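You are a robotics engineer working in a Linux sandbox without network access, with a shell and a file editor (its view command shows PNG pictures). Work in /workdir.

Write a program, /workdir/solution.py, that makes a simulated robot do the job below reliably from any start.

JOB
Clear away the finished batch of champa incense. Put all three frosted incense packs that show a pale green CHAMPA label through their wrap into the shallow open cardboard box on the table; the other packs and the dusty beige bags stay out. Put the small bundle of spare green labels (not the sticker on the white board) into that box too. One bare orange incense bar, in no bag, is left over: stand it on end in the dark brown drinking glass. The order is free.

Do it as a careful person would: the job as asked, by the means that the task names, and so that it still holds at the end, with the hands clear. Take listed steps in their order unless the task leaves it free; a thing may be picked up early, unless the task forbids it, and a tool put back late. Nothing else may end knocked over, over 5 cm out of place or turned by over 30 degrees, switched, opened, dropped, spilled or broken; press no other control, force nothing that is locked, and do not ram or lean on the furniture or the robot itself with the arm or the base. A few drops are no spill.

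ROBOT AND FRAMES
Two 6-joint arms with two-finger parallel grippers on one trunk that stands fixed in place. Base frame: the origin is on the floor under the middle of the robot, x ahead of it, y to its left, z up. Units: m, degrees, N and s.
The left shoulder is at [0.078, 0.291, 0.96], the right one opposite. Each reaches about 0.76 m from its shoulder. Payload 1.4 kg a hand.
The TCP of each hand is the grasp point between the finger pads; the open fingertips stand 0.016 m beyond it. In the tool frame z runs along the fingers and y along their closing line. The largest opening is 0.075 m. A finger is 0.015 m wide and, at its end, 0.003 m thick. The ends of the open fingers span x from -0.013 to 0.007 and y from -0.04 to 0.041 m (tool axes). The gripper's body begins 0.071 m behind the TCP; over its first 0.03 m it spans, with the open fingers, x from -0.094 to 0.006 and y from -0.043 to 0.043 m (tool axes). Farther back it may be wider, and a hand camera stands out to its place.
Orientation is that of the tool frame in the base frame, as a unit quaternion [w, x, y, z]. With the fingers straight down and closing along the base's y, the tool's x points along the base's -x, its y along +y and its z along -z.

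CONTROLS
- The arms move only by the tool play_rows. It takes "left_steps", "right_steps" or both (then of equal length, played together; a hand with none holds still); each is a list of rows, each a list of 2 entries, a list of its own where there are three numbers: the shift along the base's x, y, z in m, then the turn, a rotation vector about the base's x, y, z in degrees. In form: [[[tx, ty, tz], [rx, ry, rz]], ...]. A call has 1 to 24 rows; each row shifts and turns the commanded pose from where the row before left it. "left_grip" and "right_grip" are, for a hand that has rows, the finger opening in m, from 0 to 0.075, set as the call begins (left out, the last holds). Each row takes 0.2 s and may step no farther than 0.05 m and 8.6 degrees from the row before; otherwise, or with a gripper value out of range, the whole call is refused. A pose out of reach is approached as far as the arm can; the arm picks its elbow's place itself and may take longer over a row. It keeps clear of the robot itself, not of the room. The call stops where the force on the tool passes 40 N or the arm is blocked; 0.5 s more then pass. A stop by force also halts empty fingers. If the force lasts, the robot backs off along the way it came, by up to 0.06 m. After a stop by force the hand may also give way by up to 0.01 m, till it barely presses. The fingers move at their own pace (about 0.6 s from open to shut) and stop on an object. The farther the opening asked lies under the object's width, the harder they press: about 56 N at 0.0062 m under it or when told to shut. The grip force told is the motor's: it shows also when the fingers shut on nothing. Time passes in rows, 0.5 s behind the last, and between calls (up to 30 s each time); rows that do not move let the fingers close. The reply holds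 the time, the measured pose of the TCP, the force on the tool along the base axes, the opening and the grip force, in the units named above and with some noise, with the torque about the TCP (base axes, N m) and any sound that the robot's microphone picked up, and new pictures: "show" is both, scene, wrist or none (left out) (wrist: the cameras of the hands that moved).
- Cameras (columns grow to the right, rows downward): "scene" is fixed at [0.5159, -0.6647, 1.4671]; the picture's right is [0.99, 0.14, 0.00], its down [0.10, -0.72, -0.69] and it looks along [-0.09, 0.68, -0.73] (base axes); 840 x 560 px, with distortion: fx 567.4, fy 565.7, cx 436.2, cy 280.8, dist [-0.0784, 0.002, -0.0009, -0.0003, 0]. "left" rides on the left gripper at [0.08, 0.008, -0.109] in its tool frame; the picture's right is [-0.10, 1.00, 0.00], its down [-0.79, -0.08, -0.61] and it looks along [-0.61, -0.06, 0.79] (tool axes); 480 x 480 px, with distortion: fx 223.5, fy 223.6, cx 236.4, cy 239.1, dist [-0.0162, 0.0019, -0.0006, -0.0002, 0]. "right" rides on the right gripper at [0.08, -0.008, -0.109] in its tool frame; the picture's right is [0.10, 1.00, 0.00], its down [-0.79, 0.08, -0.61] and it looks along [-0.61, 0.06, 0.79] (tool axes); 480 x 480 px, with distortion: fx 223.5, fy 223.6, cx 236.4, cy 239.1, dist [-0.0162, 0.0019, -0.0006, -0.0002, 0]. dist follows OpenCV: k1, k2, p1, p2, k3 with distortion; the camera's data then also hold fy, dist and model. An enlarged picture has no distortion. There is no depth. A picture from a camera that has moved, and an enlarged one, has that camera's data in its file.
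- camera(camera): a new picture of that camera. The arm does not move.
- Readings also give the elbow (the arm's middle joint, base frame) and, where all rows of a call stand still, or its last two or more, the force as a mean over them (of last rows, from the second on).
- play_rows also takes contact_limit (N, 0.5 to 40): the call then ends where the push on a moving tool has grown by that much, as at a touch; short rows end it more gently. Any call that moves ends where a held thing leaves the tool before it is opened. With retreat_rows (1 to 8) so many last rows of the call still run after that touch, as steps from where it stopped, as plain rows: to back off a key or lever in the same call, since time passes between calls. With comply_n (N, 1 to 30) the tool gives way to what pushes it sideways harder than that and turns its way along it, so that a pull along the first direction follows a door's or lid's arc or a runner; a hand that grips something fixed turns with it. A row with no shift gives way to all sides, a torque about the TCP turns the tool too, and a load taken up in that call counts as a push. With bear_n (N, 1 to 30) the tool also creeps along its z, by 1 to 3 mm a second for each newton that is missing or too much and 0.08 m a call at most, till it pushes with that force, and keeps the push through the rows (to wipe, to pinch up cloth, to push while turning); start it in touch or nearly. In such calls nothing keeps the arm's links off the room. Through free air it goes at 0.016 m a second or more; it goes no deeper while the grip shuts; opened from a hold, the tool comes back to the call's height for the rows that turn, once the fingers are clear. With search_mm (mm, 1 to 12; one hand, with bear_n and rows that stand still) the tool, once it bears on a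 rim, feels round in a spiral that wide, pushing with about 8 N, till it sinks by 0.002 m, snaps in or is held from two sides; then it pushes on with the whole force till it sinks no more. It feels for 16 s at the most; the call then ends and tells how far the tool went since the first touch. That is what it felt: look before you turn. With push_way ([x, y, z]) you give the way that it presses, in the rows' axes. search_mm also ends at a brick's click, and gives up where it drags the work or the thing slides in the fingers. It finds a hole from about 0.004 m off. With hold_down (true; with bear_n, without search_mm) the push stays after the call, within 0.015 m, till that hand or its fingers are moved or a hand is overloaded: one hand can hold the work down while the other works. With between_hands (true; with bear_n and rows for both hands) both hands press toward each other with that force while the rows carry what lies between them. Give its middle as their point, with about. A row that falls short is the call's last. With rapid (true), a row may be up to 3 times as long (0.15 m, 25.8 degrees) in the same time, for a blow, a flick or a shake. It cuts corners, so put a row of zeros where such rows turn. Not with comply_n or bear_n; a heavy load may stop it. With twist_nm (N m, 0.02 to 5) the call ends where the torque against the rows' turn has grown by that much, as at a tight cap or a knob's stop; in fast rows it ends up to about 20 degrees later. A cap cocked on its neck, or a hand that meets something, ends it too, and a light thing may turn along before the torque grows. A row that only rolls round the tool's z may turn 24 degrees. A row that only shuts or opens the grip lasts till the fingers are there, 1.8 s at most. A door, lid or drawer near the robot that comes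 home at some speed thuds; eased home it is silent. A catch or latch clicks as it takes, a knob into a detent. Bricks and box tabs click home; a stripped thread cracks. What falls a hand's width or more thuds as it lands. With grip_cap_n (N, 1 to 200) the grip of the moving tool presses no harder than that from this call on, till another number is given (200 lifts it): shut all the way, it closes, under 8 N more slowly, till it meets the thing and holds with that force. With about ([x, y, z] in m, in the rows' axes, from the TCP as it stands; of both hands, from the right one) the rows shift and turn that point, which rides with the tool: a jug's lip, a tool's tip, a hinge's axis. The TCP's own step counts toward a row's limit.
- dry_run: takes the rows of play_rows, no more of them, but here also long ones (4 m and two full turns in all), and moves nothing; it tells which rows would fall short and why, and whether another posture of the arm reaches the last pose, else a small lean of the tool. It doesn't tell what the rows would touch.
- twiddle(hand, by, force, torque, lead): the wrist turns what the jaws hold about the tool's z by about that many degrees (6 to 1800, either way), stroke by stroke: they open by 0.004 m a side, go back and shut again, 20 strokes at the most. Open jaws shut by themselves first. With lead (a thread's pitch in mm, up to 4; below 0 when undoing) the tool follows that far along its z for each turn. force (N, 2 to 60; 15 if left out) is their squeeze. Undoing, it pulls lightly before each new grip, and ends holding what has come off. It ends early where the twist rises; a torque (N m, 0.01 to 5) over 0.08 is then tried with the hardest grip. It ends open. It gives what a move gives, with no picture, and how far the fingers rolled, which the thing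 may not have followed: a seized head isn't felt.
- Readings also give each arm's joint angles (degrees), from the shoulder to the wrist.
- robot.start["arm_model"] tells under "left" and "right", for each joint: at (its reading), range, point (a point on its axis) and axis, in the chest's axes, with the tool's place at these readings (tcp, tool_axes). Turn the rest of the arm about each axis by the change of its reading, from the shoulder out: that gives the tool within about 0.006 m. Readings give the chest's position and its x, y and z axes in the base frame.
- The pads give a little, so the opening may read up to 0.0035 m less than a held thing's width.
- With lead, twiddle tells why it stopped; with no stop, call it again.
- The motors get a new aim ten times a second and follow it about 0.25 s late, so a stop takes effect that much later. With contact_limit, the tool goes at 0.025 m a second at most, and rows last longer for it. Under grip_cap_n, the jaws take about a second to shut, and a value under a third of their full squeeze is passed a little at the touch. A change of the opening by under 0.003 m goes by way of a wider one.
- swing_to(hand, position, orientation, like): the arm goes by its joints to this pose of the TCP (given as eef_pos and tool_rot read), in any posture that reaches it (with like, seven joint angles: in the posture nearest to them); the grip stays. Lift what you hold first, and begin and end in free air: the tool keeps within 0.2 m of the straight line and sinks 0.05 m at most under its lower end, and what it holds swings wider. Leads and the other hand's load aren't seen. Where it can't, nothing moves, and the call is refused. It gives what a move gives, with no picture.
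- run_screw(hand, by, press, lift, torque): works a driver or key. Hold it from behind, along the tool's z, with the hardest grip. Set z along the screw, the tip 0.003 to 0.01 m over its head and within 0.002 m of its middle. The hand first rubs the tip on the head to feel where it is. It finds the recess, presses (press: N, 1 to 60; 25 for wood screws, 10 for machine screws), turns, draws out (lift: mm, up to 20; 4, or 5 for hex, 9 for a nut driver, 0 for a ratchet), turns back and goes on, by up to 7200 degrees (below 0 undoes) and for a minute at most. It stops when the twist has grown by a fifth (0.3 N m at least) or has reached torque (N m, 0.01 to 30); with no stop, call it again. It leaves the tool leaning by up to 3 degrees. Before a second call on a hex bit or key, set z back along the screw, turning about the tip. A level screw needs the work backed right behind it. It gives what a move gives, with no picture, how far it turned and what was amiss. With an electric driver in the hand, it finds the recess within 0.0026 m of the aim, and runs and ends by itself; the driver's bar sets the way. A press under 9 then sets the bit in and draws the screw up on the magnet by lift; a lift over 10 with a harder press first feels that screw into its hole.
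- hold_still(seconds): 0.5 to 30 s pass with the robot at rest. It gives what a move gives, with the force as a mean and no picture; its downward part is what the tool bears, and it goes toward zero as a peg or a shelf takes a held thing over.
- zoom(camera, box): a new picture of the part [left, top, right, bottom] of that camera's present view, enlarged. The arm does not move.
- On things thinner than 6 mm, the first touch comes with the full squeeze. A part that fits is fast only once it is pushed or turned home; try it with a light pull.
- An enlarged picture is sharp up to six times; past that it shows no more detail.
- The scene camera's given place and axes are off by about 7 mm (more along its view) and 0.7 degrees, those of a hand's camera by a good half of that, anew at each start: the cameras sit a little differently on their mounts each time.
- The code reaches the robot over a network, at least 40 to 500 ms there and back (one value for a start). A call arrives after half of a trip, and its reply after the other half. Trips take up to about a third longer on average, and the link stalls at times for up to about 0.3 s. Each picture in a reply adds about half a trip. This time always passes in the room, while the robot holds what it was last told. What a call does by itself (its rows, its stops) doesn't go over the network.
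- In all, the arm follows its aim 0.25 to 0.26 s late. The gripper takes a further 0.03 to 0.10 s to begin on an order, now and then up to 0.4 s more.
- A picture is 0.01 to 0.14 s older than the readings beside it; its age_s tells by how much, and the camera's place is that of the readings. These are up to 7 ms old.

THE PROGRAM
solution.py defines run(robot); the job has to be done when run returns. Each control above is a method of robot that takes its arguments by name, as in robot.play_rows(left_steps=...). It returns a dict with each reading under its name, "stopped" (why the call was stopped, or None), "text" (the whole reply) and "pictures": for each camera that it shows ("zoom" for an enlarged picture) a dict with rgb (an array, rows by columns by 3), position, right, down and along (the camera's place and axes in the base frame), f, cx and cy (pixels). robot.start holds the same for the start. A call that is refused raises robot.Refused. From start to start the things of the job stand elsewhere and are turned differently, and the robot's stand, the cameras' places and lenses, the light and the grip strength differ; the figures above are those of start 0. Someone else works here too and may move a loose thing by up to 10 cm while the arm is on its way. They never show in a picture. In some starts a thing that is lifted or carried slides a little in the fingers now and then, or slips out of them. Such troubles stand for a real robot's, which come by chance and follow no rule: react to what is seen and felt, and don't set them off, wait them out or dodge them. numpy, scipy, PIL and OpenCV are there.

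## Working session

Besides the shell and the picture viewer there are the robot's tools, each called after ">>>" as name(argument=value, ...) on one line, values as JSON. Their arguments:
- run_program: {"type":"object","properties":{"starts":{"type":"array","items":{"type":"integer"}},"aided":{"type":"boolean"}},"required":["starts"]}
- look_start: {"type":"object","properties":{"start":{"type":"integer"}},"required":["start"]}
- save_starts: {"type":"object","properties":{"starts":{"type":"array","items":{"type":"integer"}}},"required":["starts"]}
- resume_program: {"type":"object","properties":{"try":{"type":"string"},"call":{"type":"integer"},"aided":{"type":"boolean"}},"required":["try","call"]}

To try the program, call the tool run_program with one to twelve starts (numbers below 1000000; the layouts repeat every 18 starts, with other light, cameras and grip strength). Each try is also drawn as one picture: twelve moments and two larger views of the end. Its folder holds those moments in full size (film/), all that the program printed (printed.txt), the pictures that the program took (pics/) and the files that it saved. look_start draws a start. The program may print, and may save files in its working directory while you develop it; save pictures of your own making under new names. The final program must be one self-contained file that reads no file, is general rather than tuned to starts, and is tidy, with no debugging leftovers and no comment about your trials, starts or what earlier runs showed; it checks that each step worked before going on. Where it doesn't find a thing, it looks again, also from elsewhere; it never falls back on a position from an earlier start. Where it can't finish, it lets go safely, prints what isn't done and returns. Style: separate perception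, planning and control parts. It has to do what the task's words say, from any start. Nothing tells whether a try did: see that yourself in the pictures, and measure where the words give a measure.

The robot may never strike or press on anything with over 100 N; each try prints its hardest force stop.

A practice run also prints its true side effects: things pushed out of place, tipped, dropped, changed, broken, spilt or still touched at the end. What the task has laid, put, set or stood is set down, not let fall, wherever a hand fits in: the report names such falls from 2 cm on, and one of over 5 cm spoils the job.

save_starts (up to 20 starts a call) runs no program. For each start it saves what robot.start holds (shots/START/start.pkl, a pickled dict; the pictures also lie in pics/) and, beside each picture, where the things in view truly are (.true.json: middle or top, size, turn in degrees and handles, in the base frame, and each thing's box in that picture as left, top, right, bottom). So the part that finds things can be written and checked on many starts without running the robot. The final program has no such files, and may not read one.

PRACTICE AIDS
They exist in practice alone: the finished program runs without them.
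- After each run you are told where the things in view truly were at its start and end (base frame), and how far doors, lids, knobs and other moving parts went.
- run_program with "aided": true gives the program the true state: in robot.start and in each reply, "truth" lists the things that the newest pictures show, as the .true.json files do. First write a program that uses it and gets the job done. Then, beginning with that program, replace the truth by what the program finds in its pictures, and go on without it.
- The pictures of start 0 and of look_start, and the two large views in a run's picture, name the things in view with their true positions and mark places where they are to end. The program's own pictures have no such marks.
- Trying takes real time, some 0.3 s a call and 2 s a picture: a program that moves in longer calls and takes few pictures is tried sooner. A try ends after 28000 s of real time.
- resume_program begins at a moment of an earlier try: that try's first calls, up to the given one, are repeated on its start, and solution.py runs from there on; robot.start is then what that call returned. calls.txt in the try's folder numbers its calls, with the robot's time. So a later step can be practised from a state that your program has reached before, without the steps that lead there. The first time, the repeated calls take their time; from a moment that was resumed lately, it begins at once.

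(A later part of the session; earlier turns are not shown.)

>>> run_program(starts=[66,67,68,69,70,71,72,73,74,76,77,79], aided=true)

```text
start 66: the program ran to its end; ended at 350 s after 135 calls; force stops 0; side effects: none; picture: runs/012_start66/film.png
truly, at the start (base frame, m): incense bar middle [0.396, 0.025, 0.755], turned -115.0 degrees; tumbler top [0.673, -0.054, 0.754], turned -27.0 degrees; incense pack middle [0.478, 0.115, 0.757], turned -96.0 degrees; order box top [0.443, -0.171, 0.754], turned -88.0 degrees; incense pack middle [0.486, 0.151, 0.758], turned -97.0 degrees; bundle of champa labels middle [0.616, 0.063, 0.755], turned 44.0 degrees; incense pack middle [0.472, 0.192, 0.757], turned -97.0 degrees; open order box middle [0.443, -0.171, 0.785], turned -88.0 degrees; tape strip middle [0.3, -0.021, 0.75], turned -84.0 degrees; incense pack middle [0.465, 0.263, 0.757], turned -107.0 degrees; label slip middle [0.529, 0.065, 0.751]; incense pack middle [0.469, 0.302, 0.763], turned -106.0 degrees; incense pack middle [0.465, 0.342, 0.761], turned -106.0 degrees; dark brown glass tumbler middle [0.673, -0.054, 0.813], turned -27.0 degrees; packing tape roll middle [0.437, -0.471, 0.774], turned -90.0 degrees
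truly, at the end (base frame, m): incense bar middle [0.685, -0.05, 0.839], turned 106.0 degrees; incense pack middle [0.444, -0.2, 0.761], turned -88.0 degrees; order box top [0.443, -0.174, 0.754], turned -88.0 degrees; incense pack middle [0.443, -0.133, 0.762], turned -89.0 degrees; bundle of champa labels middle [0.395, -0.143, 0.783], turned -14.0 degrees; incense pack middle [0.448, -0.177, 0.775], turned -82.0 degrees; packing tape roll middle [0.437, -0.471, 0.774], turned -90.0 degrees; new cellophane bag middle [0.449, 0.427, 0.755]; sealed bundle of cellophane bags middle [0.454, 0.421, 0.752]; crumpled empty bag middle [0.448, 0.552, 0.762]; incense pack middle [0.465, 0.342, 0.761], turned -106.0 degrees; incense pack middle [0.469, 0.302, 0.763], turned -106.0 degrees; crumpled empty bag middle [0.509, 0.482, 0.757]; incense pack middle [0.465, 0.263, 0.757], turned -107.0 degrees; open order box middle [0.443, -0.174, 0.785], turned -88.0 degrees; new cellophane bag middle [0.488, -0.675, 0.75]

start 67: the program ran to its end; ended at 263 s after 94 calls; force stops 0; side effects: none; picture: runs/012_start67/film.png
truly, at the start (base frame, m): incense bar middle [0.371, 0.032, 0.755], turned -90.0 degrees; incense pack middle [0.428, 0.115, 0.757], turned -96.0 degrees; order box top [0.413, -0.128, 0.754], turned 4.0 degrees; incense pack middle [0.436, 0.151, 0.758], turned -97.0 degrees; bundle of champa labels middle [0.555, 0.046, 0.755], turned -72.0 degrees; incense pack middle [0.422, 0.192, 0.757], turned -97.0 degrees; tape strip middle [0.25, -0.021, 0.75], turned -84.0 degrees; tape strip middle [0.25, 0.035, 0.75], turned -90.0 degrees; open order box middle [0.413, -0.128, 0.785], turned 4.0 degrees; incense pack middle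 [0.415, 0.263, 0.757], turned -107.0 degrees; incense pack middle [0.419, 0.302, 0.763], turned -106.0 degrees; label slip middle [0.479, 0.065, 0.751]; incense pack middle [0.415, 0.342, 0.761], turned -106.0 degrees; dark brown glass tumbler middle [0.597, -0.093, 0.813], turned 38.0 degrees; sealed bundle of cellophane bags middle [0.404, 0.421, 0.752]; new cellophane bag middle [0.399, 0.427, 0.755]
truly, at the end (base frame, m): incense bar middle [0.608, -0.094, 0.839], turned 100.0 degrees; incense pack middle [0.387, -0.112, 0.761], turned -176.0 degrees; order box top [0.413, -0.128, 0.754], turned 4.0 degrees; incense pack middle [0.467, -0.131, 0.762], turned -176.0 degrees; bundle of champa labels middle [0.395, -0.141, 0.773], turned 4.0 degrees; incense pack middle [0.43, -0.12, 0.769], turned -176.0 degrees; packing tape roll middle [0.387, -0.471, 0.774], turned -90.0 degrees; new cellophane bag middle [0.399, 0.427, 0.755]; sealed bundle of cellophane bags middle [0.404, 0.421, 0.752]; crumpled empty bag middle [0.398, 0.552, 0.762]; incense pack middle [0.415, 0.342, 0.761], turned -106.0 degrees; incense pack middle [0.419, 0.302, 0.763], turned -106.0 degrees; crumpled empty bag middle [0.459, 0.482, 0.757]; incense pack middle [0.415, 0.263, 0.757], turned -107.0 degrees; new cellophane bag middle [0.438, -0.675, 0.75]; mobile phone middle [0.525, -0.565, 0.754], turned -82.0 degrees

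start 68: the program ran to its end; ended at 342 s after 117 calls; force stops 0; side effects: none; picture: runs/012_start68/film.png
truly, at the start (base frame, m): incense bar middle [0.368, 0.106, 0.755], turned -91.0 degrees; tumbler top [0.615, -0.016, 0.754], turned -80.0 degrees; incense pack middle [0.428, 0.165, 0.757], turned -96.0 degrees; order box top [0.44, -0.144, 0.754], turned 180.0 degrees; incense pack middle [0.436, 0.201, 0.758], turned -97.0 degrees; bundle of champa labels middle [0.52, 0.038, 0.755], turned -98.0 degrees; incense pack middle [0.422, 0.242, 0.757], turned -97.0 degrees; tape strip middle [0.25, 0.085, 0.75], turned -90.0 degrees; open order box middle [0.44, -0.144, 0.785], turned 180.0 degrees; tape strip middle [0.25, 0.029, 0.75], turned -84.0 degrees; label slip middle [0.479, 0.115, 0.75]; incense pack middle [0.415, 0.313, 0.757], turned -107.0 degrees; incense pack middle [0.419, 0.352, 0.763], turned -106.0 degrees; incense pack middle [0.415, 0.392, 0.761], turned -106.0 degrees; packing tape roll middle [0.387, -0.421, 0.774], turned -90.0 degrees; dark brown glass tumbler middle [0.615, -0.016, 0.813], turned -80.0 degrees
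truly, at the end (base frame, m): incense bar middle [0.619, -0.018, 0.839], turned -147.0 degrees; tumbler top [0.615, -0.016, 0.754], turned -80.0 degrees; incense pack middle [0.414, -0.142, 0.761], turned -180.0 degrees; order box top [0.44, -0.144, 0.754], turned 180.0 degrees; incense pack middle [0.475, -0.147, 0.762], turned 1.0 degrees; bundle of champa labels middle [0.452, -0.202, 0.771], turned -179.0 degrees; incense pack middle [0.41, -0.142, 0.774], turned 175.0 degrees; packing tape roll middle [0.387, -0.421, 0.774], turned -90.0 degrees; new cellophane bag middle [0.399, 0.477, 0.755]; sealed bundle of cellophane bags middle [0.404, 0.471, 0.752]; incense pack middle [0.415, 0.392, 0.761], turned -106.0 degrees; incense pack middle [0.419, 0.352, 0.763], turned -106.0 degrees; incense pack middle [0.415, 0.313, 0.757], turned -107.0 degrees; crumpled empty bag middle [0.398, 0.602, 0.762]; crumpled empty bag middle [0.459, 0.532, 0.757]; new cellophane bag middle [0.438, -0.625, 0.75]

start 69: the program ran to its end; ended at 474 s after 166 calls; force stops 0; side effects: none; picture: runs/012_start69/film.png
truly, at the start (base frame, m): incense bar middle [0.495, 0.011, 0.755], turned 82.0 degrees; tumbler top [0.677, -0.083, 0.754], turned -152.0 degrees; incense pack middle [0.478, 0.115, 0.757], turned -96.0 degrees; order box top [0.406, -0.238, 0.754], turned -11.0 degrees; incense pack middle [0.486, 0.151, 0.758], turned -97.0 degrees; bundle of champa labels middle [0.659, 0.144, 0.755], turned 24.0 degrees; incense pack middle [0.472, 0.192, 0.757], turned -97.0 degrees; open order box middle [0.406, -0.238, 0.785], turned -11.0 degrees; tape strip middle [0.3, 0.035, 0.75], turned -90.0 degrees; tape strip middle [0.3,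 -0.021, 0.75], turned -84.0 degrees; incense pack middle [0.465, 0.263, 0.757], turned -107.0 degrees; incense pack middle [0.469, 0.302, 0.763], turned -106.0 degrees; label slip middle [0.529, 0.065, 0.751]; incense pack middle [0.465, 0.342, 0.761], turned -106.0 degrees; packing tape roll middle [0.437, -0.471, 0.774], turned -90.0 degrees; sealed bundle of cellophane bags middle [0.454, 0.421, 0.752]
truly, at the end (base frame, m): incense bar middle [0.687, -0.076, 0.839], turned -90.0 degrees; tumbler top [0.677, -0.083, 0.754], turned -152.0 degrees; incense pack middle [0.441, -0.244, 0.761], turned 169.0 degrees; order box top [0.409, -0.239, 0.754], turned -11.0 degrees; incense pack middle [0.384, -0.239, 0.762], turned 166.0 degrees; bundle of champa labels middle [0.412, -0.25, 0.786], turned -42.0 degrees; incense pack middle [0.425, -0.249, 0.774], turned 167.0 degrees; packing tape roll middle [0.437, -0.471, 0.774], turned -90.0 degrees; new cellophane bag middle [0.449, 0.427, 0.755]; sealed bundle of cellophane bags middle [0.454, 0.421, 0.752]; incense pack middle [0.465, 0.342, 0.761], turned -106.0 degrees; open order box middle [0.409, -0.239, 0.785], turned -11.0 degrees; incense pack middle [0.469, 0.302, 0.763], turned -106.0 degrees; crumpled empty bag middle [0.509, 0.482, 0.757]; incense pack middle [0.465, 0.263, 0.757], turned -107.0 degrees; new cellophane bag middle [0.488, -0.675, 0.75]

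start 70: the program ran to its end; ended at 326 s after 125 calls; force stops 0; side effects: none; picture: runs/012_start70/film.png
truly, at the start (base frame, m): incense bar middle [0.406, 0.079, 0.755], turned 94.0 degrees; tumbler top [0.638, -0.094, 0.754], turned 174.0 degrees; incense pack middle [0.428, 0.165, 0.757], turned -96.0 degrees; order box top [0.445, -0.099, 0.754], turned 11.0 degrees; incense pack middle [0.436, 0.201, 0.758], turned -97.0 degrees; bundle of champa labels middle [0.582, 0.188, 0.755], turned -35.0 degrees; incense pack middle [0.422, 0.242, 0.757], turned -97.0 degrees; tape strip middle [0.25, 0.085, 0.75], turned -90.0 degrees; tape strip middle [0.25, 0.029, 0.75], turned -84.0 degrees; open order box middle [0.445, -0.099, 0.785], turned 11.0 degrees; incense pack middle [0.415, 0.313, 0.757], turned -107.0 degrees; label slip middle [0.479, 0.115, 0.751]; incense pack middle [0.419, 0.352, 0.763], turned -106.0 degrees; incense pack middle [0.415, 0.392, 0.761], turned -106.0 degrees; small steel bowl middle [0.61, 0.288, 0.77], turned -90.0 degrees; sealed bundle of cellophane bags middle [0.404, 0.471, 0.752]
truly, at the end (base frame, m): incense bar middle [0.642, -0.093, 0.839], turned -90.0 degrees; tumbler top [0.638, -0.094, 0.754], turned 174.0 degrees; incense pack middle [0.414, -0.1, 0.761], turned -168.0 degrees; order box top [0.45, -0.101, 0.754], turned 11.0 degrees; incense pack middle [0.478, -0.095, 0.762], turned 12.0 degrees; bundle of champa labels middle [0.398, -0.045, 0.773], turned -178.0 degrees; incense pack middle [0.455, -0.102, 0.773], turned -168.0 degrees; packing tape roll middle [0.387, -0.421, 0.774], turned -90.0 degrees; new cellophane bag middle [0.399, 0.477, 0.755]; sealed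 bundle of cellophane bags middle [0.404, 0.471, 0.752]; incense pack middle [0.415, 0.392, 0.761], turned -106.0 degrees; incense pack middle [0.419, 0.352, 0.763], turned -106.0 degrees; incense pack middle [0.415, 0.313, 0.757], turned -107.0 degrees; crumpled empty bag middle [0.398, 0.602, 0.762]; crumpled empty bag middle [0.459, 0.532, 0.757]; new cellophane bag middle [0.438, -0.625, 0.75]

start 71: the program ran to its end; ended at 311 s after 105 calls; force stops 0; side effects: none; picture: runs/012_start71/film.png
truly, at the start (base frame, m): incense bar middle [0.375, 0.012, 0.755], turned -110.0 degrees; tumbler top [0.63, -0.128, 0.754], turned -55.0 degrees; incense pack middle [0.428, 0.115, 0.757], turned -96.0 degrees; order box top [0.395, -0.252, 0.754], turned -99.0 degrees; incense pack middle [0.436, 0.151, 0.758], turned -97.0 degrees; bundle of champa labels middle [0.566, 0.065, 0.755], turned 66.0 degrees; incense pack middle [0.422, 0.192, 0.757], turned -97.0 degrees; tape strip middle [0.25, 0.035, 0.75], turned -90.0 degrees; tape strip middle [0.25, -0.021, 0.75], turned -84.0 degrees; open order box middle [0.395, -0.252, 0.785], turned -99.0 degrees; label slip middle [0.479, 0.065, 0.751]; incense pack middle [0.415, 0.263, 0.757], turned -107.0 degrees; incense pack middle [0.419, 0.302, 0.763], turned -106.0 degrees; dark brown glass tumbler middle [0.63, -0.128, 0.813], turned -55.0 degrees; incense pack middle [0.415, 0.342, 0.761], turned -106.0 degrees; packing tape roll middle [0.387, -0.471, 0.774], turned -90.0 degrees
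truly, at the end (base frame, m): incense bar middle [0.637, -0.126, 0.839], turned 73.0 degrees; incense pack middle [0.384, -0.222, 0.761], turned -98.0 degrees; order box top [0.395, -0.252, 0.754], turned -99.0 degrees; incense pack middle [0.383, -0.285, 0.762], turned 80.0 degrees; bundle of champa labels middle [0.363, -0.191, 0.769], turned -8.0 degrees; incense pack middle [0.401, -0.256, 0.776], turned 80.0 degrees; packing tape roll middle [0.387, -0.471, 0.774], turned -90.0 degrees; new cellophane bag middle [0.399, 0.427, 0.755]; sealed bundle of cellophane bags middle [0.404, 0.421, 0.752]; crumpled empty bag middle [0.398, 0.552, 0.762]; incense pack middle [0.415, 0.342, 0.761], turned -106.0 degrees; incense pack middle [0.419, 0.302, 0.763], turned -106.0 degrees; crumpled empty bag middle [0.459, 0.482, 0.757]; open order box middle [0.395, -0.252, 0.785], turned -99.0 degrees; incense pack middle [0.415, 0.263, 0.757], turned -107.0 degrees; new cellophane bag middle [0.438, -0.675, 0.75]

start 72: the program ran to its end; ended at 398 s after 136 calls; force stops 0; side effects: pack champa tipped; pack champa was dropped, not set down; incense pack was let fall 11 cm into its place; picture: runs/012_start72/film.png
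truly, at the start (base frame, m): incense bar middle [0.47, 0.02, 0.755], turned -90.0 degrees; tumbler top [0.627, -0.043, 0.754], turned -157.0 degrees; incense pack middle [0.362, 0.083, 0.757], turned 84.0 degrees; order box top [0.414, -0.216, 0.754], turned -19.0 degrees; incense pack middle [0.486, 0.151, 0.758], turned -97.0 degrees; bundle of champa labels middle [0.686, 0.141, 0.755], turned 19.0 degrees; incense pack middle [0.472, 0.192, 0.757], turned -97.0 degrees; tape strip middle [0.3, 0.035, 0.75], turned -90.0 degrees; open order box middle [0.414, -0.216, 0.785], turned -19.0 degrees; incense pack middle [0.465, 0.263, 0.757], turned -107.0 degrees; label slip middle [0.529, 0.065, 0.751]; incense pack middle [0.469, 0.302, 0.763], turned -106.0 degrees; dark brown glass tumbler middle [0.627, -0.043, 0.813], turned -157.0 degrees; incense pack middle [0.465, 0.342, 0.761], turned -106.0 degrees; packing tape roll middle [0.437, -0.471, 0.774], turned -90.0 degrees
truly, at the end (base frame, m): incense bar middle [0.638, -0.039, 0.839], turned 90.0 degrees; incense pack middle [0.446, -0.238, 0.761], turned 162.0 degrees; order box top [0.414, -0.216, 0.754], turned -19.0 degrees; incense pack middle [0.393, 0.017, 0.758], turned 114.0 degrees; bundle of champa labels middle [0.686, 0.141, 0.755], turned 19.0 degrees; incense pack middle [0.366, 0.153, 0.757], turned -16.0 degrees; packing tape roll middle [0.437, -0.471, 0.774], turned -90.0 degrees; new cellophane bag middle [0.449, 0.427, 0.755]; sealed bundle of cellophane bags middle [0.454, 0.421, 0.752]; crumpled empty bag middle [0.448, 0.552, 0.762]; incense pack middle [0.465, 0.342, 0.761], turned -106.0 degrees; incense pack middle [0.469, 0.302, 0.763], turned -106.0 degrees; open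 order box middle [0.414, -0.216, 0.785], turned -19.0 degrees; crumpled empty bag middle [0.509, 0.482, 0.757]; incense pack middle [0.465, 0.263, 0.757], turned -107.0 degrees; new cellophane bag middle [0.488, -0.675, 0.75]
Another try is needed: stopped in row 8 (right hand): the held thing left the tool.
Another try is needed: it is not where it was seen.
Another try is needed: the fingers have not closed on it.
Another try is needed: it is not where it was seen.
Not done: pack.
Not done: bundle.

start 73: the program ran to its end; ended at 292 s after 113 calls; force stops 0; side effects: none; picture: runs/012_start73/film.png
truly, at the start (base frame, m): incense bar middle [0.382, 0.004, 0.755], turned 78.0 degrees; tumbler top [0.61, -0.081, 0.754], turned 108.0 degrees; incense pack middle [0.428, 0.115, 0.757], turned -96.0 degrees; order box top [0.38, -0.164, 0.754], turned 97.0 degrees; incense pack middle [0.436, 0.151, 0.758], turned -97.0 degrees; bundle of champa labels middle [0.624, 0.135, 0.755], turned 121.0 degrees; incense pack middle [0.422, 0.192, 0.757], turned -97.0 degrees; open order box middle [0.38, -0.164, 0.785], turned 97.0 degrees; tape strip middle [0.25, -0.021, 0.75], turned -84.0 degrees; tape strip middle [0.25, 0.035, 0.75], turned -90.0 degrees; incense pack middle [0.415, 0.263, 0.757], turned -107.0 degrees; incense pack middle [0.419, 0.302, 0.763], turned -106.0 degrees; label slip middle [0.479, 0.065, 0.751]; incense pack middle [0.415, 0.342, 0.761], turned -106.0 degrees; dark brown glass tumbler middle [0.61, -0.081, 0.813], turned 108.0 degrees; sealed bundle of cellophane bags middle [0.404, 0.421, 0.752]
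truly, at the end (base frame, m): incense bar middle [0.617, -0.075, 0.839], turned -83.0 degrees; tumbler top [0.61, -0.081, 0.754], turned 108.0 degrees; incense pack middle [0.362, -0.143, 0.761], turned -82.0 degrees; order box top [0.38, -0.164, 0.754], turned 97.0 degrees; incense pack middle [0.384, -0.199, 0.762], turned 97.0 degrees; bundle of champa labels middle [0.45, -0.171, 0.789], turned 20.0 degrees; incense pack middle [0.399, -0.187, 0.777], turned 94.0 degrees; packing tape roll middle [0.387, -0.471, 0.774], turned -90.0 degrees; new cellophane bag middle [0.399, 0.427, 0.755]; sealed bundle of cellophane bags middle [0.404, 0.421, 0.752]; crumpled empty bag middle [0.398, 0.552, 0.762]; incense pack middle [0.415, 0.342, 0.761], turned -106.0 degrees; incense pack middle [0.419, 0.302, 0.763], turned -106.0 degrees; crumpled empty bag middle [0.459, 0.482, 0.757]; incense pack middle [0.415, 0.263, 0.757], turned -107.0 degrees; new cellophane bag middle [0.438, -0.675, 0.75]

start 74: the program ran to its end; ended at 239 s after 89 calls; force stops 0; side effects: none; picture: runs/012_start74/film.png
truly, at the start (base frame, m): incense bar middle [0.376, 0.066, 0.755], turned 102.0 degrees; tumbler top [0.562, -0.054, 0.754], turned 102.0 degrees; incense pack middle [0.333, 0.128, 0.757], turned 91.0 degrees; order box top [0.357, -0.158, 0.754], turned 166.0 degrees; incense pack middle [0.436, 0.202, 0.758], turned -97.0 degrees; bundle of champa labels middle [0.598, 0.204, 0.755], turned 106.0 degrees; incense pack middle [0.422, 0.242, 0.757], turned -97.0 degrees; open order box middle [0.357, -0.158, 0.785], turned 166.0 degrees; tape strip middle [0.25, 0.029, 0.75], turned -84.0 degrees; label slip middle [0.479, 0.115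, 0.751]; incense pack middle [0.415, 0.313, 0.757], turned -107.0 degrees; incense pack middle [0.419, 0.352, 0.763], turned -106.0 degrees; dark brown glass tumbler middle [0.562, -0.054, 0.813], turned 102.0 degrees; incense pack middle [0.415, 0.392, 0.761], turned -106.0 degrees; packing tape roll middle [0.387, -0.421, 0.774], turned -90.0 degrees; small steel bowl middle [0.61, 0.288, 0.77], turned -90.0 degrees
truly, at the end (base frame, m): incense bar middle [0.572, -0.063, 0.839], turned 25.0 degrees; incense pack middle [0.391, -0.155, 0.761], turned 167.0 degrees; order box top [0.357, -0.158, 0.754], turned 166.0 degrees; incense pack middle [0.366, -0.137, 0.775], turned 167.0 degrees; bundle of champa labels middle [0.408, -0.226, 0.768], turned 26.0 degrees; incense pack middle [0.334, -0.134, 0.761], turned 168.0 degrees; packing tape roll middle [0.387, -0.421, 0.774], turned -90.0 degrees; new cellophane bag middle [0.399, 0.477, 0.755]; sealed bundle of cellophane bags middle [0.404, 0.471, 0.752]; incense pack middle [0.415, 0.392, 0.761], turned -106.0 degrees; incense pack middle [0.419, 0.352, 0.763], turned -106.0 degrees; crumpled empty bag middle [0.398, 0.603, 0.762]; incense pack middle [0.415, 0.313, 0.757], turned -107.0 degrees; crumpled empty bag middle [0.459, 0.532, 0.757]; new cellophane bag middle [0.438, -0.625, 0.75]; open order box middle [0.357, -0.158, 0.785], turned 166.0 degrees

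start 76: the program ran to its end; ended at 414 s after 127 calls; force stops 0; side effects: none; picture: runs/012_start76/film.png
truly, at the start (base frame, m): incense bar middle [0.34, 0.086, 0.755], turned 92.0 degrees; tumbler top [0.546, -0.064, 0.754], turned 3.0 degrees; incense pack middle [0.378, 0.165, 0.757], turned -96.0 degrees; order box top [0.356, -0.154, 0.754], turned 175.0 degrees; incense pack middle [0.386, 0.201, 0.758], turned -97.0 degrees; bundle of champa labels middle [0.592, 0.182, 0.755], turned 80.0 degrees; incense pack middle [0.372, 0.242, 0.757], turned -97.0 degrees; open order box middle [0.356, -0.154, 0.785], turned 175.0 degrees; tape strip middle [0.2, 0.085, 0.75], turned -90.0 degrees; tape strip middle [0.2, 0.029, 0.75], turned -84.0 degrees; label slip middle [0.429, 0.115, 0.75]; incense pack middle [0.365, 0.313, 0.757], turned -107.0 degrees; incense pack middle [0.369, 0.352, 0.763], turned -106.0 degrees; dark brown glass tumbler middle [0.546, -0.064, 0.813], turned 3.0 degrees; incense pack middle [0.365, 0.392, 0.761], turned -106.0 degrees; small steel bowl middle [0.56, 0.288, 0.77], turned -90.0 degrees
truly, at the end (base frame, m): incense bar middle [0.556, -0.076, 0.839], turned 25.0 degrees; incense pack middle [0.388, -0.157, 0.761], turned -5.0 degrees; order box top [0.356, -0.154, 0.754], turned 175.0 degrees; incense pack middle [0.362, -0.158, 0.775], turned -6.0 degrees; bundle of champa labels middle [0.322, -0.084, 0.773], turned -19.0 degrees; incense pack middle [0.329, -0.155, 0.761], turned -4.0 degrees; packing tape roll middle [0.337, -0.421, 0.774], turned -90.0 degrees; new cellophane bag middle [0.349, 0.477, 0.755]; sealed bundle of cellophane bags middle [0.354, 0.471, 0.752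]; incense pack middle [0.365, 0.392, 0.761], turned -106.0 degrees; incense pack middle [0.369, 0.352, 0.763], turned -106.0 degrees; incense pack middle [0.365, 0.313, 0.757], turned -107.0 degrees; crumpled empty bag middle [0.348, 0.602, 0.762]; crumpled empty bag middle [0.409, 0.532, 0.757]; new cellophane bag middle [0.388, -0.625, 0.75]; mobile phone middle [0.475, -0.515, 0.754], turned -82.0 degrees
Another try is needed: stopped in row 12 (left hand): the held thing left the tool.

start 77: the program ran to its end; ended at 351 s after 135 calls; force stops 0; side effects: none; picture: runs/012_start77/film.png
truly, at the start (base frame, m): incense bar middle [0.47, 0.02, 0.755], turned -90.0 degrees; tumbler top [0.656, -0.073, 0.754], turned -81.0 degrees; incense pack middle [0.478, 0.115, 0.757], turned -96.0 degrees; order box top [0.47, -0.169, 0.754], turned 9.0 degrees; incense pack middle [0.486, 0.151, 0.758], turned -97.0 degrees; bundle of champa labels middle [0.691, 0.136, 0.755], turned -24.0 degrees; incense pack middle [0.472, 0.192, 0.757], turned -97.0 degrees; open order box middle [0.47, -0.169, 0.785], turned 9.0 degrees; incense pack middle [0.465, 0.263, 0.757], turned -107.0 degrees; label slip middle [0.529, 0.065, 0.751]; incense pack middle [0.469, 0.302, 0.763], turned -106.0 degrees; incense pack middle [0.465, 0.342, 0.761], turned -106.0 degrees
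truly, at the end (base frame, m): incense bar middle [0.671, -0.074, 0.839], turned 49.0 degrees; incense pack middle [0.44, -0.174, 0.761], turned 9.0 degrees; order box top [0.47, -0.169, 0.754], turned 9.0 degrees; incense pack middle [0.508, -0.163, 0.762], turned -170.0 degrees; bundle of champa labels middle [0.493, -0.118, 0.789], turned -83.0 degrees; incense pack middle [0.508, -0.193, 0.777], turned -172.0 degrees; packing tape roll middle [0.437, -0.471, 0.774], turned -90.0 degrees; new cellophane bag middle [0.449, 0.427, 0.755]; sealed bundle of cellophane bags middle [0.454, 0.421, 0.752]; crumpled empty bag middle [0.448, 0.552, 0.762]; incense pack middle [0.465, 0.342, 0.761], turned -106.0 degrees; incense pack middle [0.469, 0.302, 0.763], turned -106.0 degrees; crumpled empty bag middle [0.509, 0.482, 0.757]; incense pack middle [0.465, 0.263, 0.757], turned -107.0 degrees; open order box middle [0.47, -0.169, 0.785], turned 9.0 degrees; new cellophane bag middle [0.488, -0.675, 0.75]

start 79: the program ran to its end; ended at 350 s after 121 calls; force stops 0; side effects: none; picture: runs/012_start79/film.png
truly, at the start (base frame, m): incense bar middle [0.304, 0.036, 0.755], turned 2.0 degrees; tumbler top [0.631, -0.11, 0.754], turned 118.0 degrees; incense pack middle [0.428, 0.115, 0.757], turned -96.0 degrees; order box top [0.392, -0.246, 0.754], turned 19.0 degrees; incense pack middle [0.436, 0.151, 0.758], turned -97.0 degrees; bundle of champa labels middle [0.613, 0.139, 0.755], turned 158.0 degrees; incense pack middle [0.422, 0.192, 0.757], turned -97.0 degrees; tape strip middle [0.25, 0.035, 0.75], turned -90.0 degrees; open order box middle [0.392, -0.246, 0.785], turned 19.0 degrees; tape strip middle [0.25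, -0.021, 0.75], turned -84.0 degrees; label slip middle [0.479, 0.065, 0.751]; incense pack middle [0.415, 0.263, 0.757], turned -107.0 degrees; incense pack middle [0.419, 0.302, 0.763], turned -106.0 degrees; incense pack middle [0.415, 0.342, 0.761], turned -106.0 degrees; packing tape roll middle [0.387, -0.471, 0.774], turned -90.0 degrees; dark brown glass tumbler middle [0.631, -0.11, 0.813], turned 118.0 degrees
truly, at the end (base frame, m): incense bar middle [0.643, -0.11, 0.839], turned -43.0 degrees; tumbler top [0.631, -0.11, 0.754], turned 118.0 degrees; incense pack middle [0.41, -0.217, 0.761], turned -162.0 degrees; order box top [0.392, -0.246, 0.754], turned 19.0 degrees; incense pack middle [0.359, -0.254, 0.762], turned 18.0 degrees; bundle of champa labels middle [0.35, -0.214, 0.784], turned 109.0 degrees; incense pack middle [0.405, -0.269, 0.775], turned 19.0 degrees; packing tape roll middle [0.387, -0.471, 0.774], turned -90.0 degrees; new cellophane bag middle [0.399, 0.427, 0.755]; sealed bundle of cellophane bags middle [0.404, 0.421, 0.752]; crumpled empty bag middle [0.398, 0.552, 0.762]; incense pack middle [0.415, 0.342, 0.761], turned -106.0 degrees; crumpled empty bag middle [0.459, 0.482, 0.757]; incense pack middle [0.419, 0.302, 0.763], turned -106.0 degrees; open order box middle [0.392, -0.246, 0.785], turned 19.0 degrees; incense pack middle [0.416, 0.268, 0.757], turned -107.0 degrees
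```

```bash
cd /workdir; ls; ls runs | tail -15; wc -l src/*; cat runs/012_start72/trace.txt | cut -c1-220 | tail -120
```

```text
dev
pics
runs
shots
solution.py
src
start0
010_start64
010_start65
011_start58
012_start66
012_start67
012_start68
012_start69
012_start70
012_start71
012_start72
012_start73
012_start74
012_start76
012_start77
012_start79
   18 src/00_head.py
  141 src/10_geometry.py
  286 src/20_views.py
  486 src/30_things.py
  194 src/35_survey.py
  428 src/40_planning.py
  108 src/50_control.py
  276 src/60_job.py
 1937 total
confirm pack [468. 195.] -7 s0.83 | wrist: pack [491. 189.] -3 s0.32 like 0.75 -1.00
   #56 left rows 2 wall 4/1004 t 176.2 p [588. 184. 796.] F [ 2. -0.  1.] w 0.0087  
   #57 left rows 4 wall 17/1022 t 178.9 p [580. 185. 772.] F [-7.  2.  1.] w 0.0087 stopped in row 4 (left hand): the force on the tool changed by as much as was asked; the c 
touch_down height 2.9 off [-2.  1.  3.]
   #58 left rows 7 wall 14/1036 t 181.1 p [476. 195. 772.] F [ 4. -1.  0.] w 0.0086  
   #59 left rows 3 wall 8/1043 t 182.4 p [476. 195. 847.] F [-1.  1. -2.] w 0.0087  
   #60 left rows 11 wall 22/1066 t 185.8 p [247. 449. 994.] F [3. 1. 2.] w 0.0087  
find_holders box [ 406. -206.] 70 s0.57 glass [616. -41.] 0 s0.73
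survey box [ 406. -206.] 70 s0.57 | glass [616. -41.] 0 s0.73 | bowl [ 416. -466.] 0 s0.90 | bowl [654. 234.] 0 s0.74 | bundle [674. 141.] -71 s0.85 | pack [478. 153.] -7 s0.88 | pack [376. 204.] -6 s0.80
next_action ==== shift pack [478. 153.] -7 s0.88 left pitch -3 at [476. 153. 766.] open 69 to [401.  33. 766.] cost 1.4
   #65 left rows 12 wall 28/1113 t 202.5 p [487. 153. 832.] F [-7.  3. -0.] w 0.0688  
locate n 80 shift [-0.  1.  3.] own [-0.3, -0.3, -0.1, 0.3, -0.6, -0.5]
find_holders box [ 406. -206.] 70 s0.57 glass [616. -41.] 0 s0.72
   #66 left rows 3 wall 7/1120 t 205.0 p [486. 153. 793.] F [ 1. -1.  1.] w 0.0688  
confirm pack [480. 151.] -6 s0.88 | wrist: pack [483. 151.] -6 s0.55 like 0.76 0.95
   #67 left rows 2 wall 5/1125 t 206.8 p [488. 152. 781.] F [0. 0. 0.] w 0.0688  
   #68 left rows 4 wall 8/1134 t 208.3 p [486. 152. 771.] F [ 9. -2. -2.] w 0.0688 stopped in row 2 (left hand): the force on the tool changed by as much as was asked; the c 
   #69 left rows 3 wall 12/1146 t 210.1 p [493. 150. 766.] F [2. 2. 6.] w 0.0688  
touch_down height 4.8 off [ 5. -2.  5.]
   #70 left rows 1 wall 2/1148 t 211.5 p [493. 148. 766.] F [ 0. -0.  4.] w 0.0339  
   #71 left rows 4 wall 11/1159 t 213.0 p [494. 147. 841.] F [-1.  1. -2.] w 0.0339  
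   #72 left rows 6 wall 13/1172 t 215.4 p [407.  30. 830.] F [-1.  0. -1.] w 0.0339  
find_holders box [ 406. -206.] 70 s0.56 glass [616. -41.] 0 s0.74
locate n 47 shift [1. 3. 0.] own [-0.2, 0.0, -0.1, 0.2, 0.4, -0.3]
   #73 left rows 2 wall 5/1179 t 217.7 p [410.  28. 821.] F [-3.  1. -0.] w 0.0339  
   #74 left rows 7 wall 36/1216 t 221.8 p [408.  28. 769.] F [ 1. -1.  2.] w 0.0339 stopped in row 7 (left hand): the force on the tool changed by as much as was asked; the c 
   #75 left rows 3 wall 14/1230 t 223.7 p [408.  28. 767.] F [ 3. -3. 12.] w 0.0339  
touch_down height 2.5 off [ 0. -1.  2.]
   #76 left rows 1 wall 1/1231 t 224.9 p [408.  23. 768.] F [ 3. -1. 10.] w 0.0456  
   #77 left rows 4 wall 10/1241 t 226.5 p [406.  25. 843.] F [ 5. -3. -1.] w 0.0457  
   #78 left rows 14 wall 29/1271 t 230.5 p [246. 450. 996.] F [2. 1. 2.] w 0.0457  
find_holders box [ 406. -206.] 70 s0.57 glass [616. -41.] 0 s0.73
survey box [ 406. -206.] 70 s0.57 | glass [616. -41.] 0 s0.73 | bowl [ 416. -466.] 0 s0.90 | bowl [653. 235.] 0 s0.74 | bundle [674. 141.] -71 s0.85 | pack [396.  40.] 1 s0.90 | pack [376. 206.] -6 s0.79
next_action ==== put pack [396.  40.] 1 s0.90 right pitch 3 at [393.  40. 766.] open 69 to [ 376. -198.  770.] cost 0.2
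   #83 right rows 16 wall 34/1319 t 245.6 p [406.  49. 864.] F [-5. -6. -1.] w 0.0692  
locate n 67 shift [ 10. -11.  11.] own [-1.2, -0.9, -0.9, 1.4, 1.4, -1.3]
find_holders box [ 406. -207.] 70 s0.55 glass [616. -41.] 0 s0.76
   #84 right rows 4 wall 9/1329 t 248.4 p [399.  57. 814.] F [ 0. -2.  1.] w 0.0692  
confirm pack [396.  40.] 1 s0.90 | wrist: pack [391.  42.] 2 s0.50 like 0.78 0.97
   #85 right rows 2 wall 4/1334 t 250.4 p [399.  58. 810.] F [ 1. -1.  2.] w 0.0692  
   #86 right rows 4 wall 20/1354 t 252.9 p [396.  62. 773.] F [1. 0. 4.] w 0.0696  
touch_down height -7.1 off [-0.  2. -7.]
   #87 right rows 1 wall 2/1356 t 254.8 p [396.  64. 773.] F [-0. -2.  4.] w 0.0337  
   #88 right rows 4 wall 9/1365 t 256.4 p [394.  60. 842.] F [-0. -0. -3.] w 0.0337  
   #89 right rows 12 wall 22/1387 t 259.3 p [396. -72. 918.] F [-3. -2. -1.] w 0.0 stopped in row 8 (right hand): the held thing left the tool; the commanded pose is now the 
note !!!! stopped in row 8 (right hand): the held thing left the tool
   #90 right rows 2 wall 5/1392 t 260.7 p [396. -71. 927.] F [-2. -2. -1.] w 0.0  
   #91 right rows 12 wall 24/1417 t 264.2 p [ 245. -440. 1003.] F [ 2. -1.  2.] w 0.0  
find_holders box [ 406. -206.] 70 s0.57 glass [616. -41.] 0 s0.73
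survey box [ 406. -206.] 70 s0.57 | glass [616. -41.] 0 s0.73 | bowl [ 416. -466.] 0 s0.90 | bowl [653. 235.] 0 s0.74 | bundle [674. 141.] -71 s0.85 | pack [376. 206.] -6 s0.79
lookout [ 406. -206.] right [ 406. -206.  960.]
   #94 right rows 9 wall 16/1439 t 271.1 p [ 411. -204.  973.] F [-8. -3. -4.] w 0.0744  
locate n 208 shift [-3.  1.  5.] own [0.2, -0.6, -0.2, 0.8, -0.1, 0.4]
   #95 right rows 9 wall 20/1461 t 275.2 p [ 240. -438. 1002.] F [ 2. -1.  2.] w 0.0744  
find_holders box [ 406. -206.] 70 s0.57 glass [616. -41.] 0 s0.73
survey box [ 406. -206.] 70 s0.57 | glass [616. -41.] 0 s0.73 | bowl [ 416. -466.] 0 s0.90 | bowl [653. 235.] 0 s0.74 | bundle [674. 141.] -71 s0.85 | pack [376. 206.] -6 s0.79 | pack [ 772. -221.] 6 s0.75
next_action ==== shift pack [376. 206.] -6 s0.79 left pitch -3 at [374. 206. 766.] open 75 to [351. 144. 766.] cost 2.2
   #98 left rows 10 wall 37/1513 t 290.7 p [376. 209. 833.] F [-4.  2.  0.] w 0.0748  
locate n 72 shift [-2. -1.  3.] own [0.0, -0.7, 0.3, 0.3, -0.2, 0.2]
find_holders box [ 406. -206.] 70 s0.56 glass [616. -41.] 0 s0.73
   #99 left rows 4 wall 14/1528 t 293.4 p [382. 208. 792.] F [-1. -1.  2.] w 0.0748  
confirm pack [374. 205.] -5 s0.79 | wrist: pack [373. 205.] -5 s0.77 like 0.74 0.94
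   #100 left rows 2 wall 5/1534 t 295.2 p [381. 207. 782.] F [0. 0. 2.] w 0.0748  
   #101 left rows 4 wall 20/1554 t 297.7 p [380. 207. 766.] F [1. 0. 1.] w 0.0748 stopped in row 4 (left hand): the force on the tool changed by as much as was asked; the c 
   #102 left rows 3 wall 15/1569 t 299.4 p [383. 206. 764.] F [-2.  2. 13.] w 0.0748  
touch_down height 4.0 off [ 3. -0.  4.]
   #103 left rows 1 wall 2/1571 t 301.2 p [384. 205. 764.] F [-2.  2. 12.] w 0.0413  
   #104 left rows 4 wall 12/1583 t 302.8 p [386. 205. 838.] F [-0.  1. -2.] w 0.0413  
   #105 left rows 12 wall 31/1615 t 306.4 p [354. 144. 829.] F [ 2. -0. -1.] w 0.0413  
find_holders box [ 406. -206.] 70 s0.56 glass [616. -41.] 0 s0.73
locate n 38 shift [ 6.  3. -0.] own [-0.5, 0.3, -0.6, -0.3, 0.6, -0.4]
   #106 left rows 2 wall 6/1622 t 308.6 p [351. 141. 818.] F [1. 1. 2.] w 0.0413  
   #107 left rows 7 wall 37/1659 t 312.1 p [346. 140. 770.] F [0. 0. 0.] w 0.0413 stopped in row 7 (left hand): the force on the tool changed by as much as was asked; the c 
   #108 left rows 3 wall 14/1672 t 313.8 p [346. 142. 770.] F [ 1. -1.  2.] w 0.0413 stopped in row 3 (left hand): the force on the tool changed by as much as was asked; the c 
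touch_down height 3.4 off [-1.  2.  3.]
   #109 left rows 1 wall 1/1674 t 315.0 p [348. 141. 770.] F [ 1. -0.  1.] w 0.0534  
   #110 left rows 3 wall 9/1682 t 316.4 p [348. 141. 846.] F [-0.  1. -3.] w 0.0534  
   #111 left rows 12 wall 32/1715 t 320.0 p [249. 444. 991.] F [ 1. -1. -2.] w 0.0534  
find_holders box [ 406. -206.] 70 s0.57 glass [616. -41.] 0 s0.73
survey box [ 406. -206.] 70 s0.57 | glass [616. -41.] 0 s0.73 | bowl [ 416. -466.] 0 s0.90 | bowl [653. 234.] 0 s0.74 | bundle [674. 141.] -71 s0.85 | pack [ 772. -221.] 6 s0.75 | pack [341. 148.] 75 s0.76
next_action ==== put pack [341. 148.] 75 s0.76 right pitch 15 at [337. 133. 766.] open 75 to [ 367. -224.  770.] cost 1.0
   #115 right rows 18 wall 44/1772 t 334.4 p [343. 146. 866.] F [-3. -4. -1.] w 0.0744  
locate n 9 shift [ -4. -11.  -3.] own [-0.1, 0.1, 0.4, 2.4, 0.5, -0.2]
find_holders box [ 406. -206.] 70 s0.57 glass [616. -41.] 0 s0.73
   #116 right rows 3 wall 7/1780 t 337.0 p [348. 155. 828.] F [0. 2. 0.] w 0.0744  
confirm None | wrist: pack [317. 130.] 74 s0.77 like 0.08 0.81
note !!!! it is not where it was seen
   #117 right rows 3 wall 11/1792 t 339.2 p [344. 150. 901.] F [-0. -1. -3.] w 0.0744  
   #118 right rows 18 wall 42/1834 t 343.9 p [ 237. -437. 1002.] F [ 1. -2.  2.] w 0.0744  
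find_holders box [ 406. -206.] 70 s0.57 glass [616. -41.] 0 s0.73
survey box [ 406. -206.] 70 s0.57 | glass [616. -41.] 0 s0.73 | bowl [ 416. -466.] 0 s0.90 | bowl [653. 234.] 0 s0.74 | bundle [674. 141.] -71 s0.85 | pack [ 772. -221.] 6 s0.75 | pack [341. 148.] 75 s0.76
next_action ==== put pack [341. 148.] 75 s0.76 right pitch 21 at [346. 167. 766.] open 75 to [ 388. -165.  770.] cost 1.7
   #119 right rows 19 wall 53/1892 t 354.3 p [354. 179. 872.] F [-4. -7. -1.] w 0.0744  
locate n 3 shift [0. 0. 0.] own [0.0, 0.0, 0.0, 0.0, 0.0, 0.0]
find_holders box [ 406. -206.] 70 s0.57 glass [616. -41.] 0 s0.73
   #120 right rows 3 wall 10/1904 t 356.8 p [352. 178. 824.] F [3. 6. 0.] w 0.0744  
confirm None | wrist: pack [323. 148.] 75 s0.79 like 0.20 0.79
   #121 right rows 2 wall 5/1909 t 358.6 p [354. 181. 817.] F [0. 1. 1.] w 0.0744  
   #122 right rows 4 wall 6/1915 t 359.9 p [353. 180. 813.] F [-2. -4. -1.] w 0.0744 stopped in row 2 (right hand): the force on the tool changed by as much as was asked; the  
   #123 right rows 4 wall 7/1922 t 361.2 p [354. 180. 811.] F [-2. -3.  0.] w 0.0744 stopped in row 2 (right hand): the force on the tool changed by as much as was asked; the  
   #124 right rows 4 wall 18/1941 t 363.4 p [358. 180. 799.] F [3. 5. 6.] w 0.0745  
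touch_down height 0.7 off [2. 3. 1.]
   #125 right rows 1 wall 1/1942 t 364.8 p [360. 185. 800.] F [2. 3. 5.] w 0.0001  
   #126 right rows 1 wall 2/1944 t 366.1 p [369. 187. 802.] F [3. 4. 4.] w 0.0748  
note !!!! the fingers have not closed on it
   #127 right rows 4 wall 14/1958 t 367.7 p [370. 181. 900.] F [-3. -4. -3.] w 0.0749  
   #128 right rows 19 wall 41/1999 t 372.6 p [ 244. -441. 1007.] F [ 1. -2.  1.] w 0.0749  
find_holders box [ 406. -206.] 70 s0.57 glass [616. -41.] 0 s0.73
survey box [ 406. -206.] 70 s0.57 | glass [616. -41.] 0 s0.73 | bowl [ 416. -466.] 0 s0.90 | bowl [654. 234.] 0 s0.74 | bundle [674. 141.] -71 s0.85 | pack [ 772. -221.] 6 s0.75 | pack [356. 158.] 74 s0.76
next_action ==== put pack [356. 158.] 74 s0.76 right pitch 33 at [348. 129. 766.] open 75 to [ 362. -238.  770.] cost 2.3
   #133 right rows 18 wall 40/2052 t 388.4 p [352. 130. 866.] F [-4. -4.  0.] w 0.0749  
locate n 1 shift [0. 0. 0.] own [0.0, 0.0, 0.0, 0.0, 0.0, 0.0]
find_holders box [ 406. -206.] 70 s0.56 glass [616. -41.] 0 s0.74
   #134 right rows 3 wall 8/2061 t 390.8 p [356. 136. 831.] F [0. 1. 2.] w 0.0749  
confirm None | wrist: pack [342. 165.] 74 s0.89 like 0.13 0.75
note !!!! it is not where it was seen
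   #135 right rows 3 wall 8/2070 t 392.8 p [355. 131. 897.] F [ 3.  3. -1.] w 0.0749  
   #136 right rows 18 wall 41/2112 t 397.6 p [ 246. -440. 1003.] F [ 2. -0.  2.] w 0.0749  
find_holders box [ 406. -206.] 70 s0.56 glass [616. -41.] 0 s0.73
survey box [ 406. -206.] 70 s0.56 | glass [616. -41.] 0 s0.73 | bowl [ 415. -466.] 0 s0.90 | bowl [653. 234.] 0 s0.74 | bundle [674. 141.] -71 s0.85 | pack [ 772. -221.] 6 s0.75 | pack [356. 158.] 74 s0.76
```

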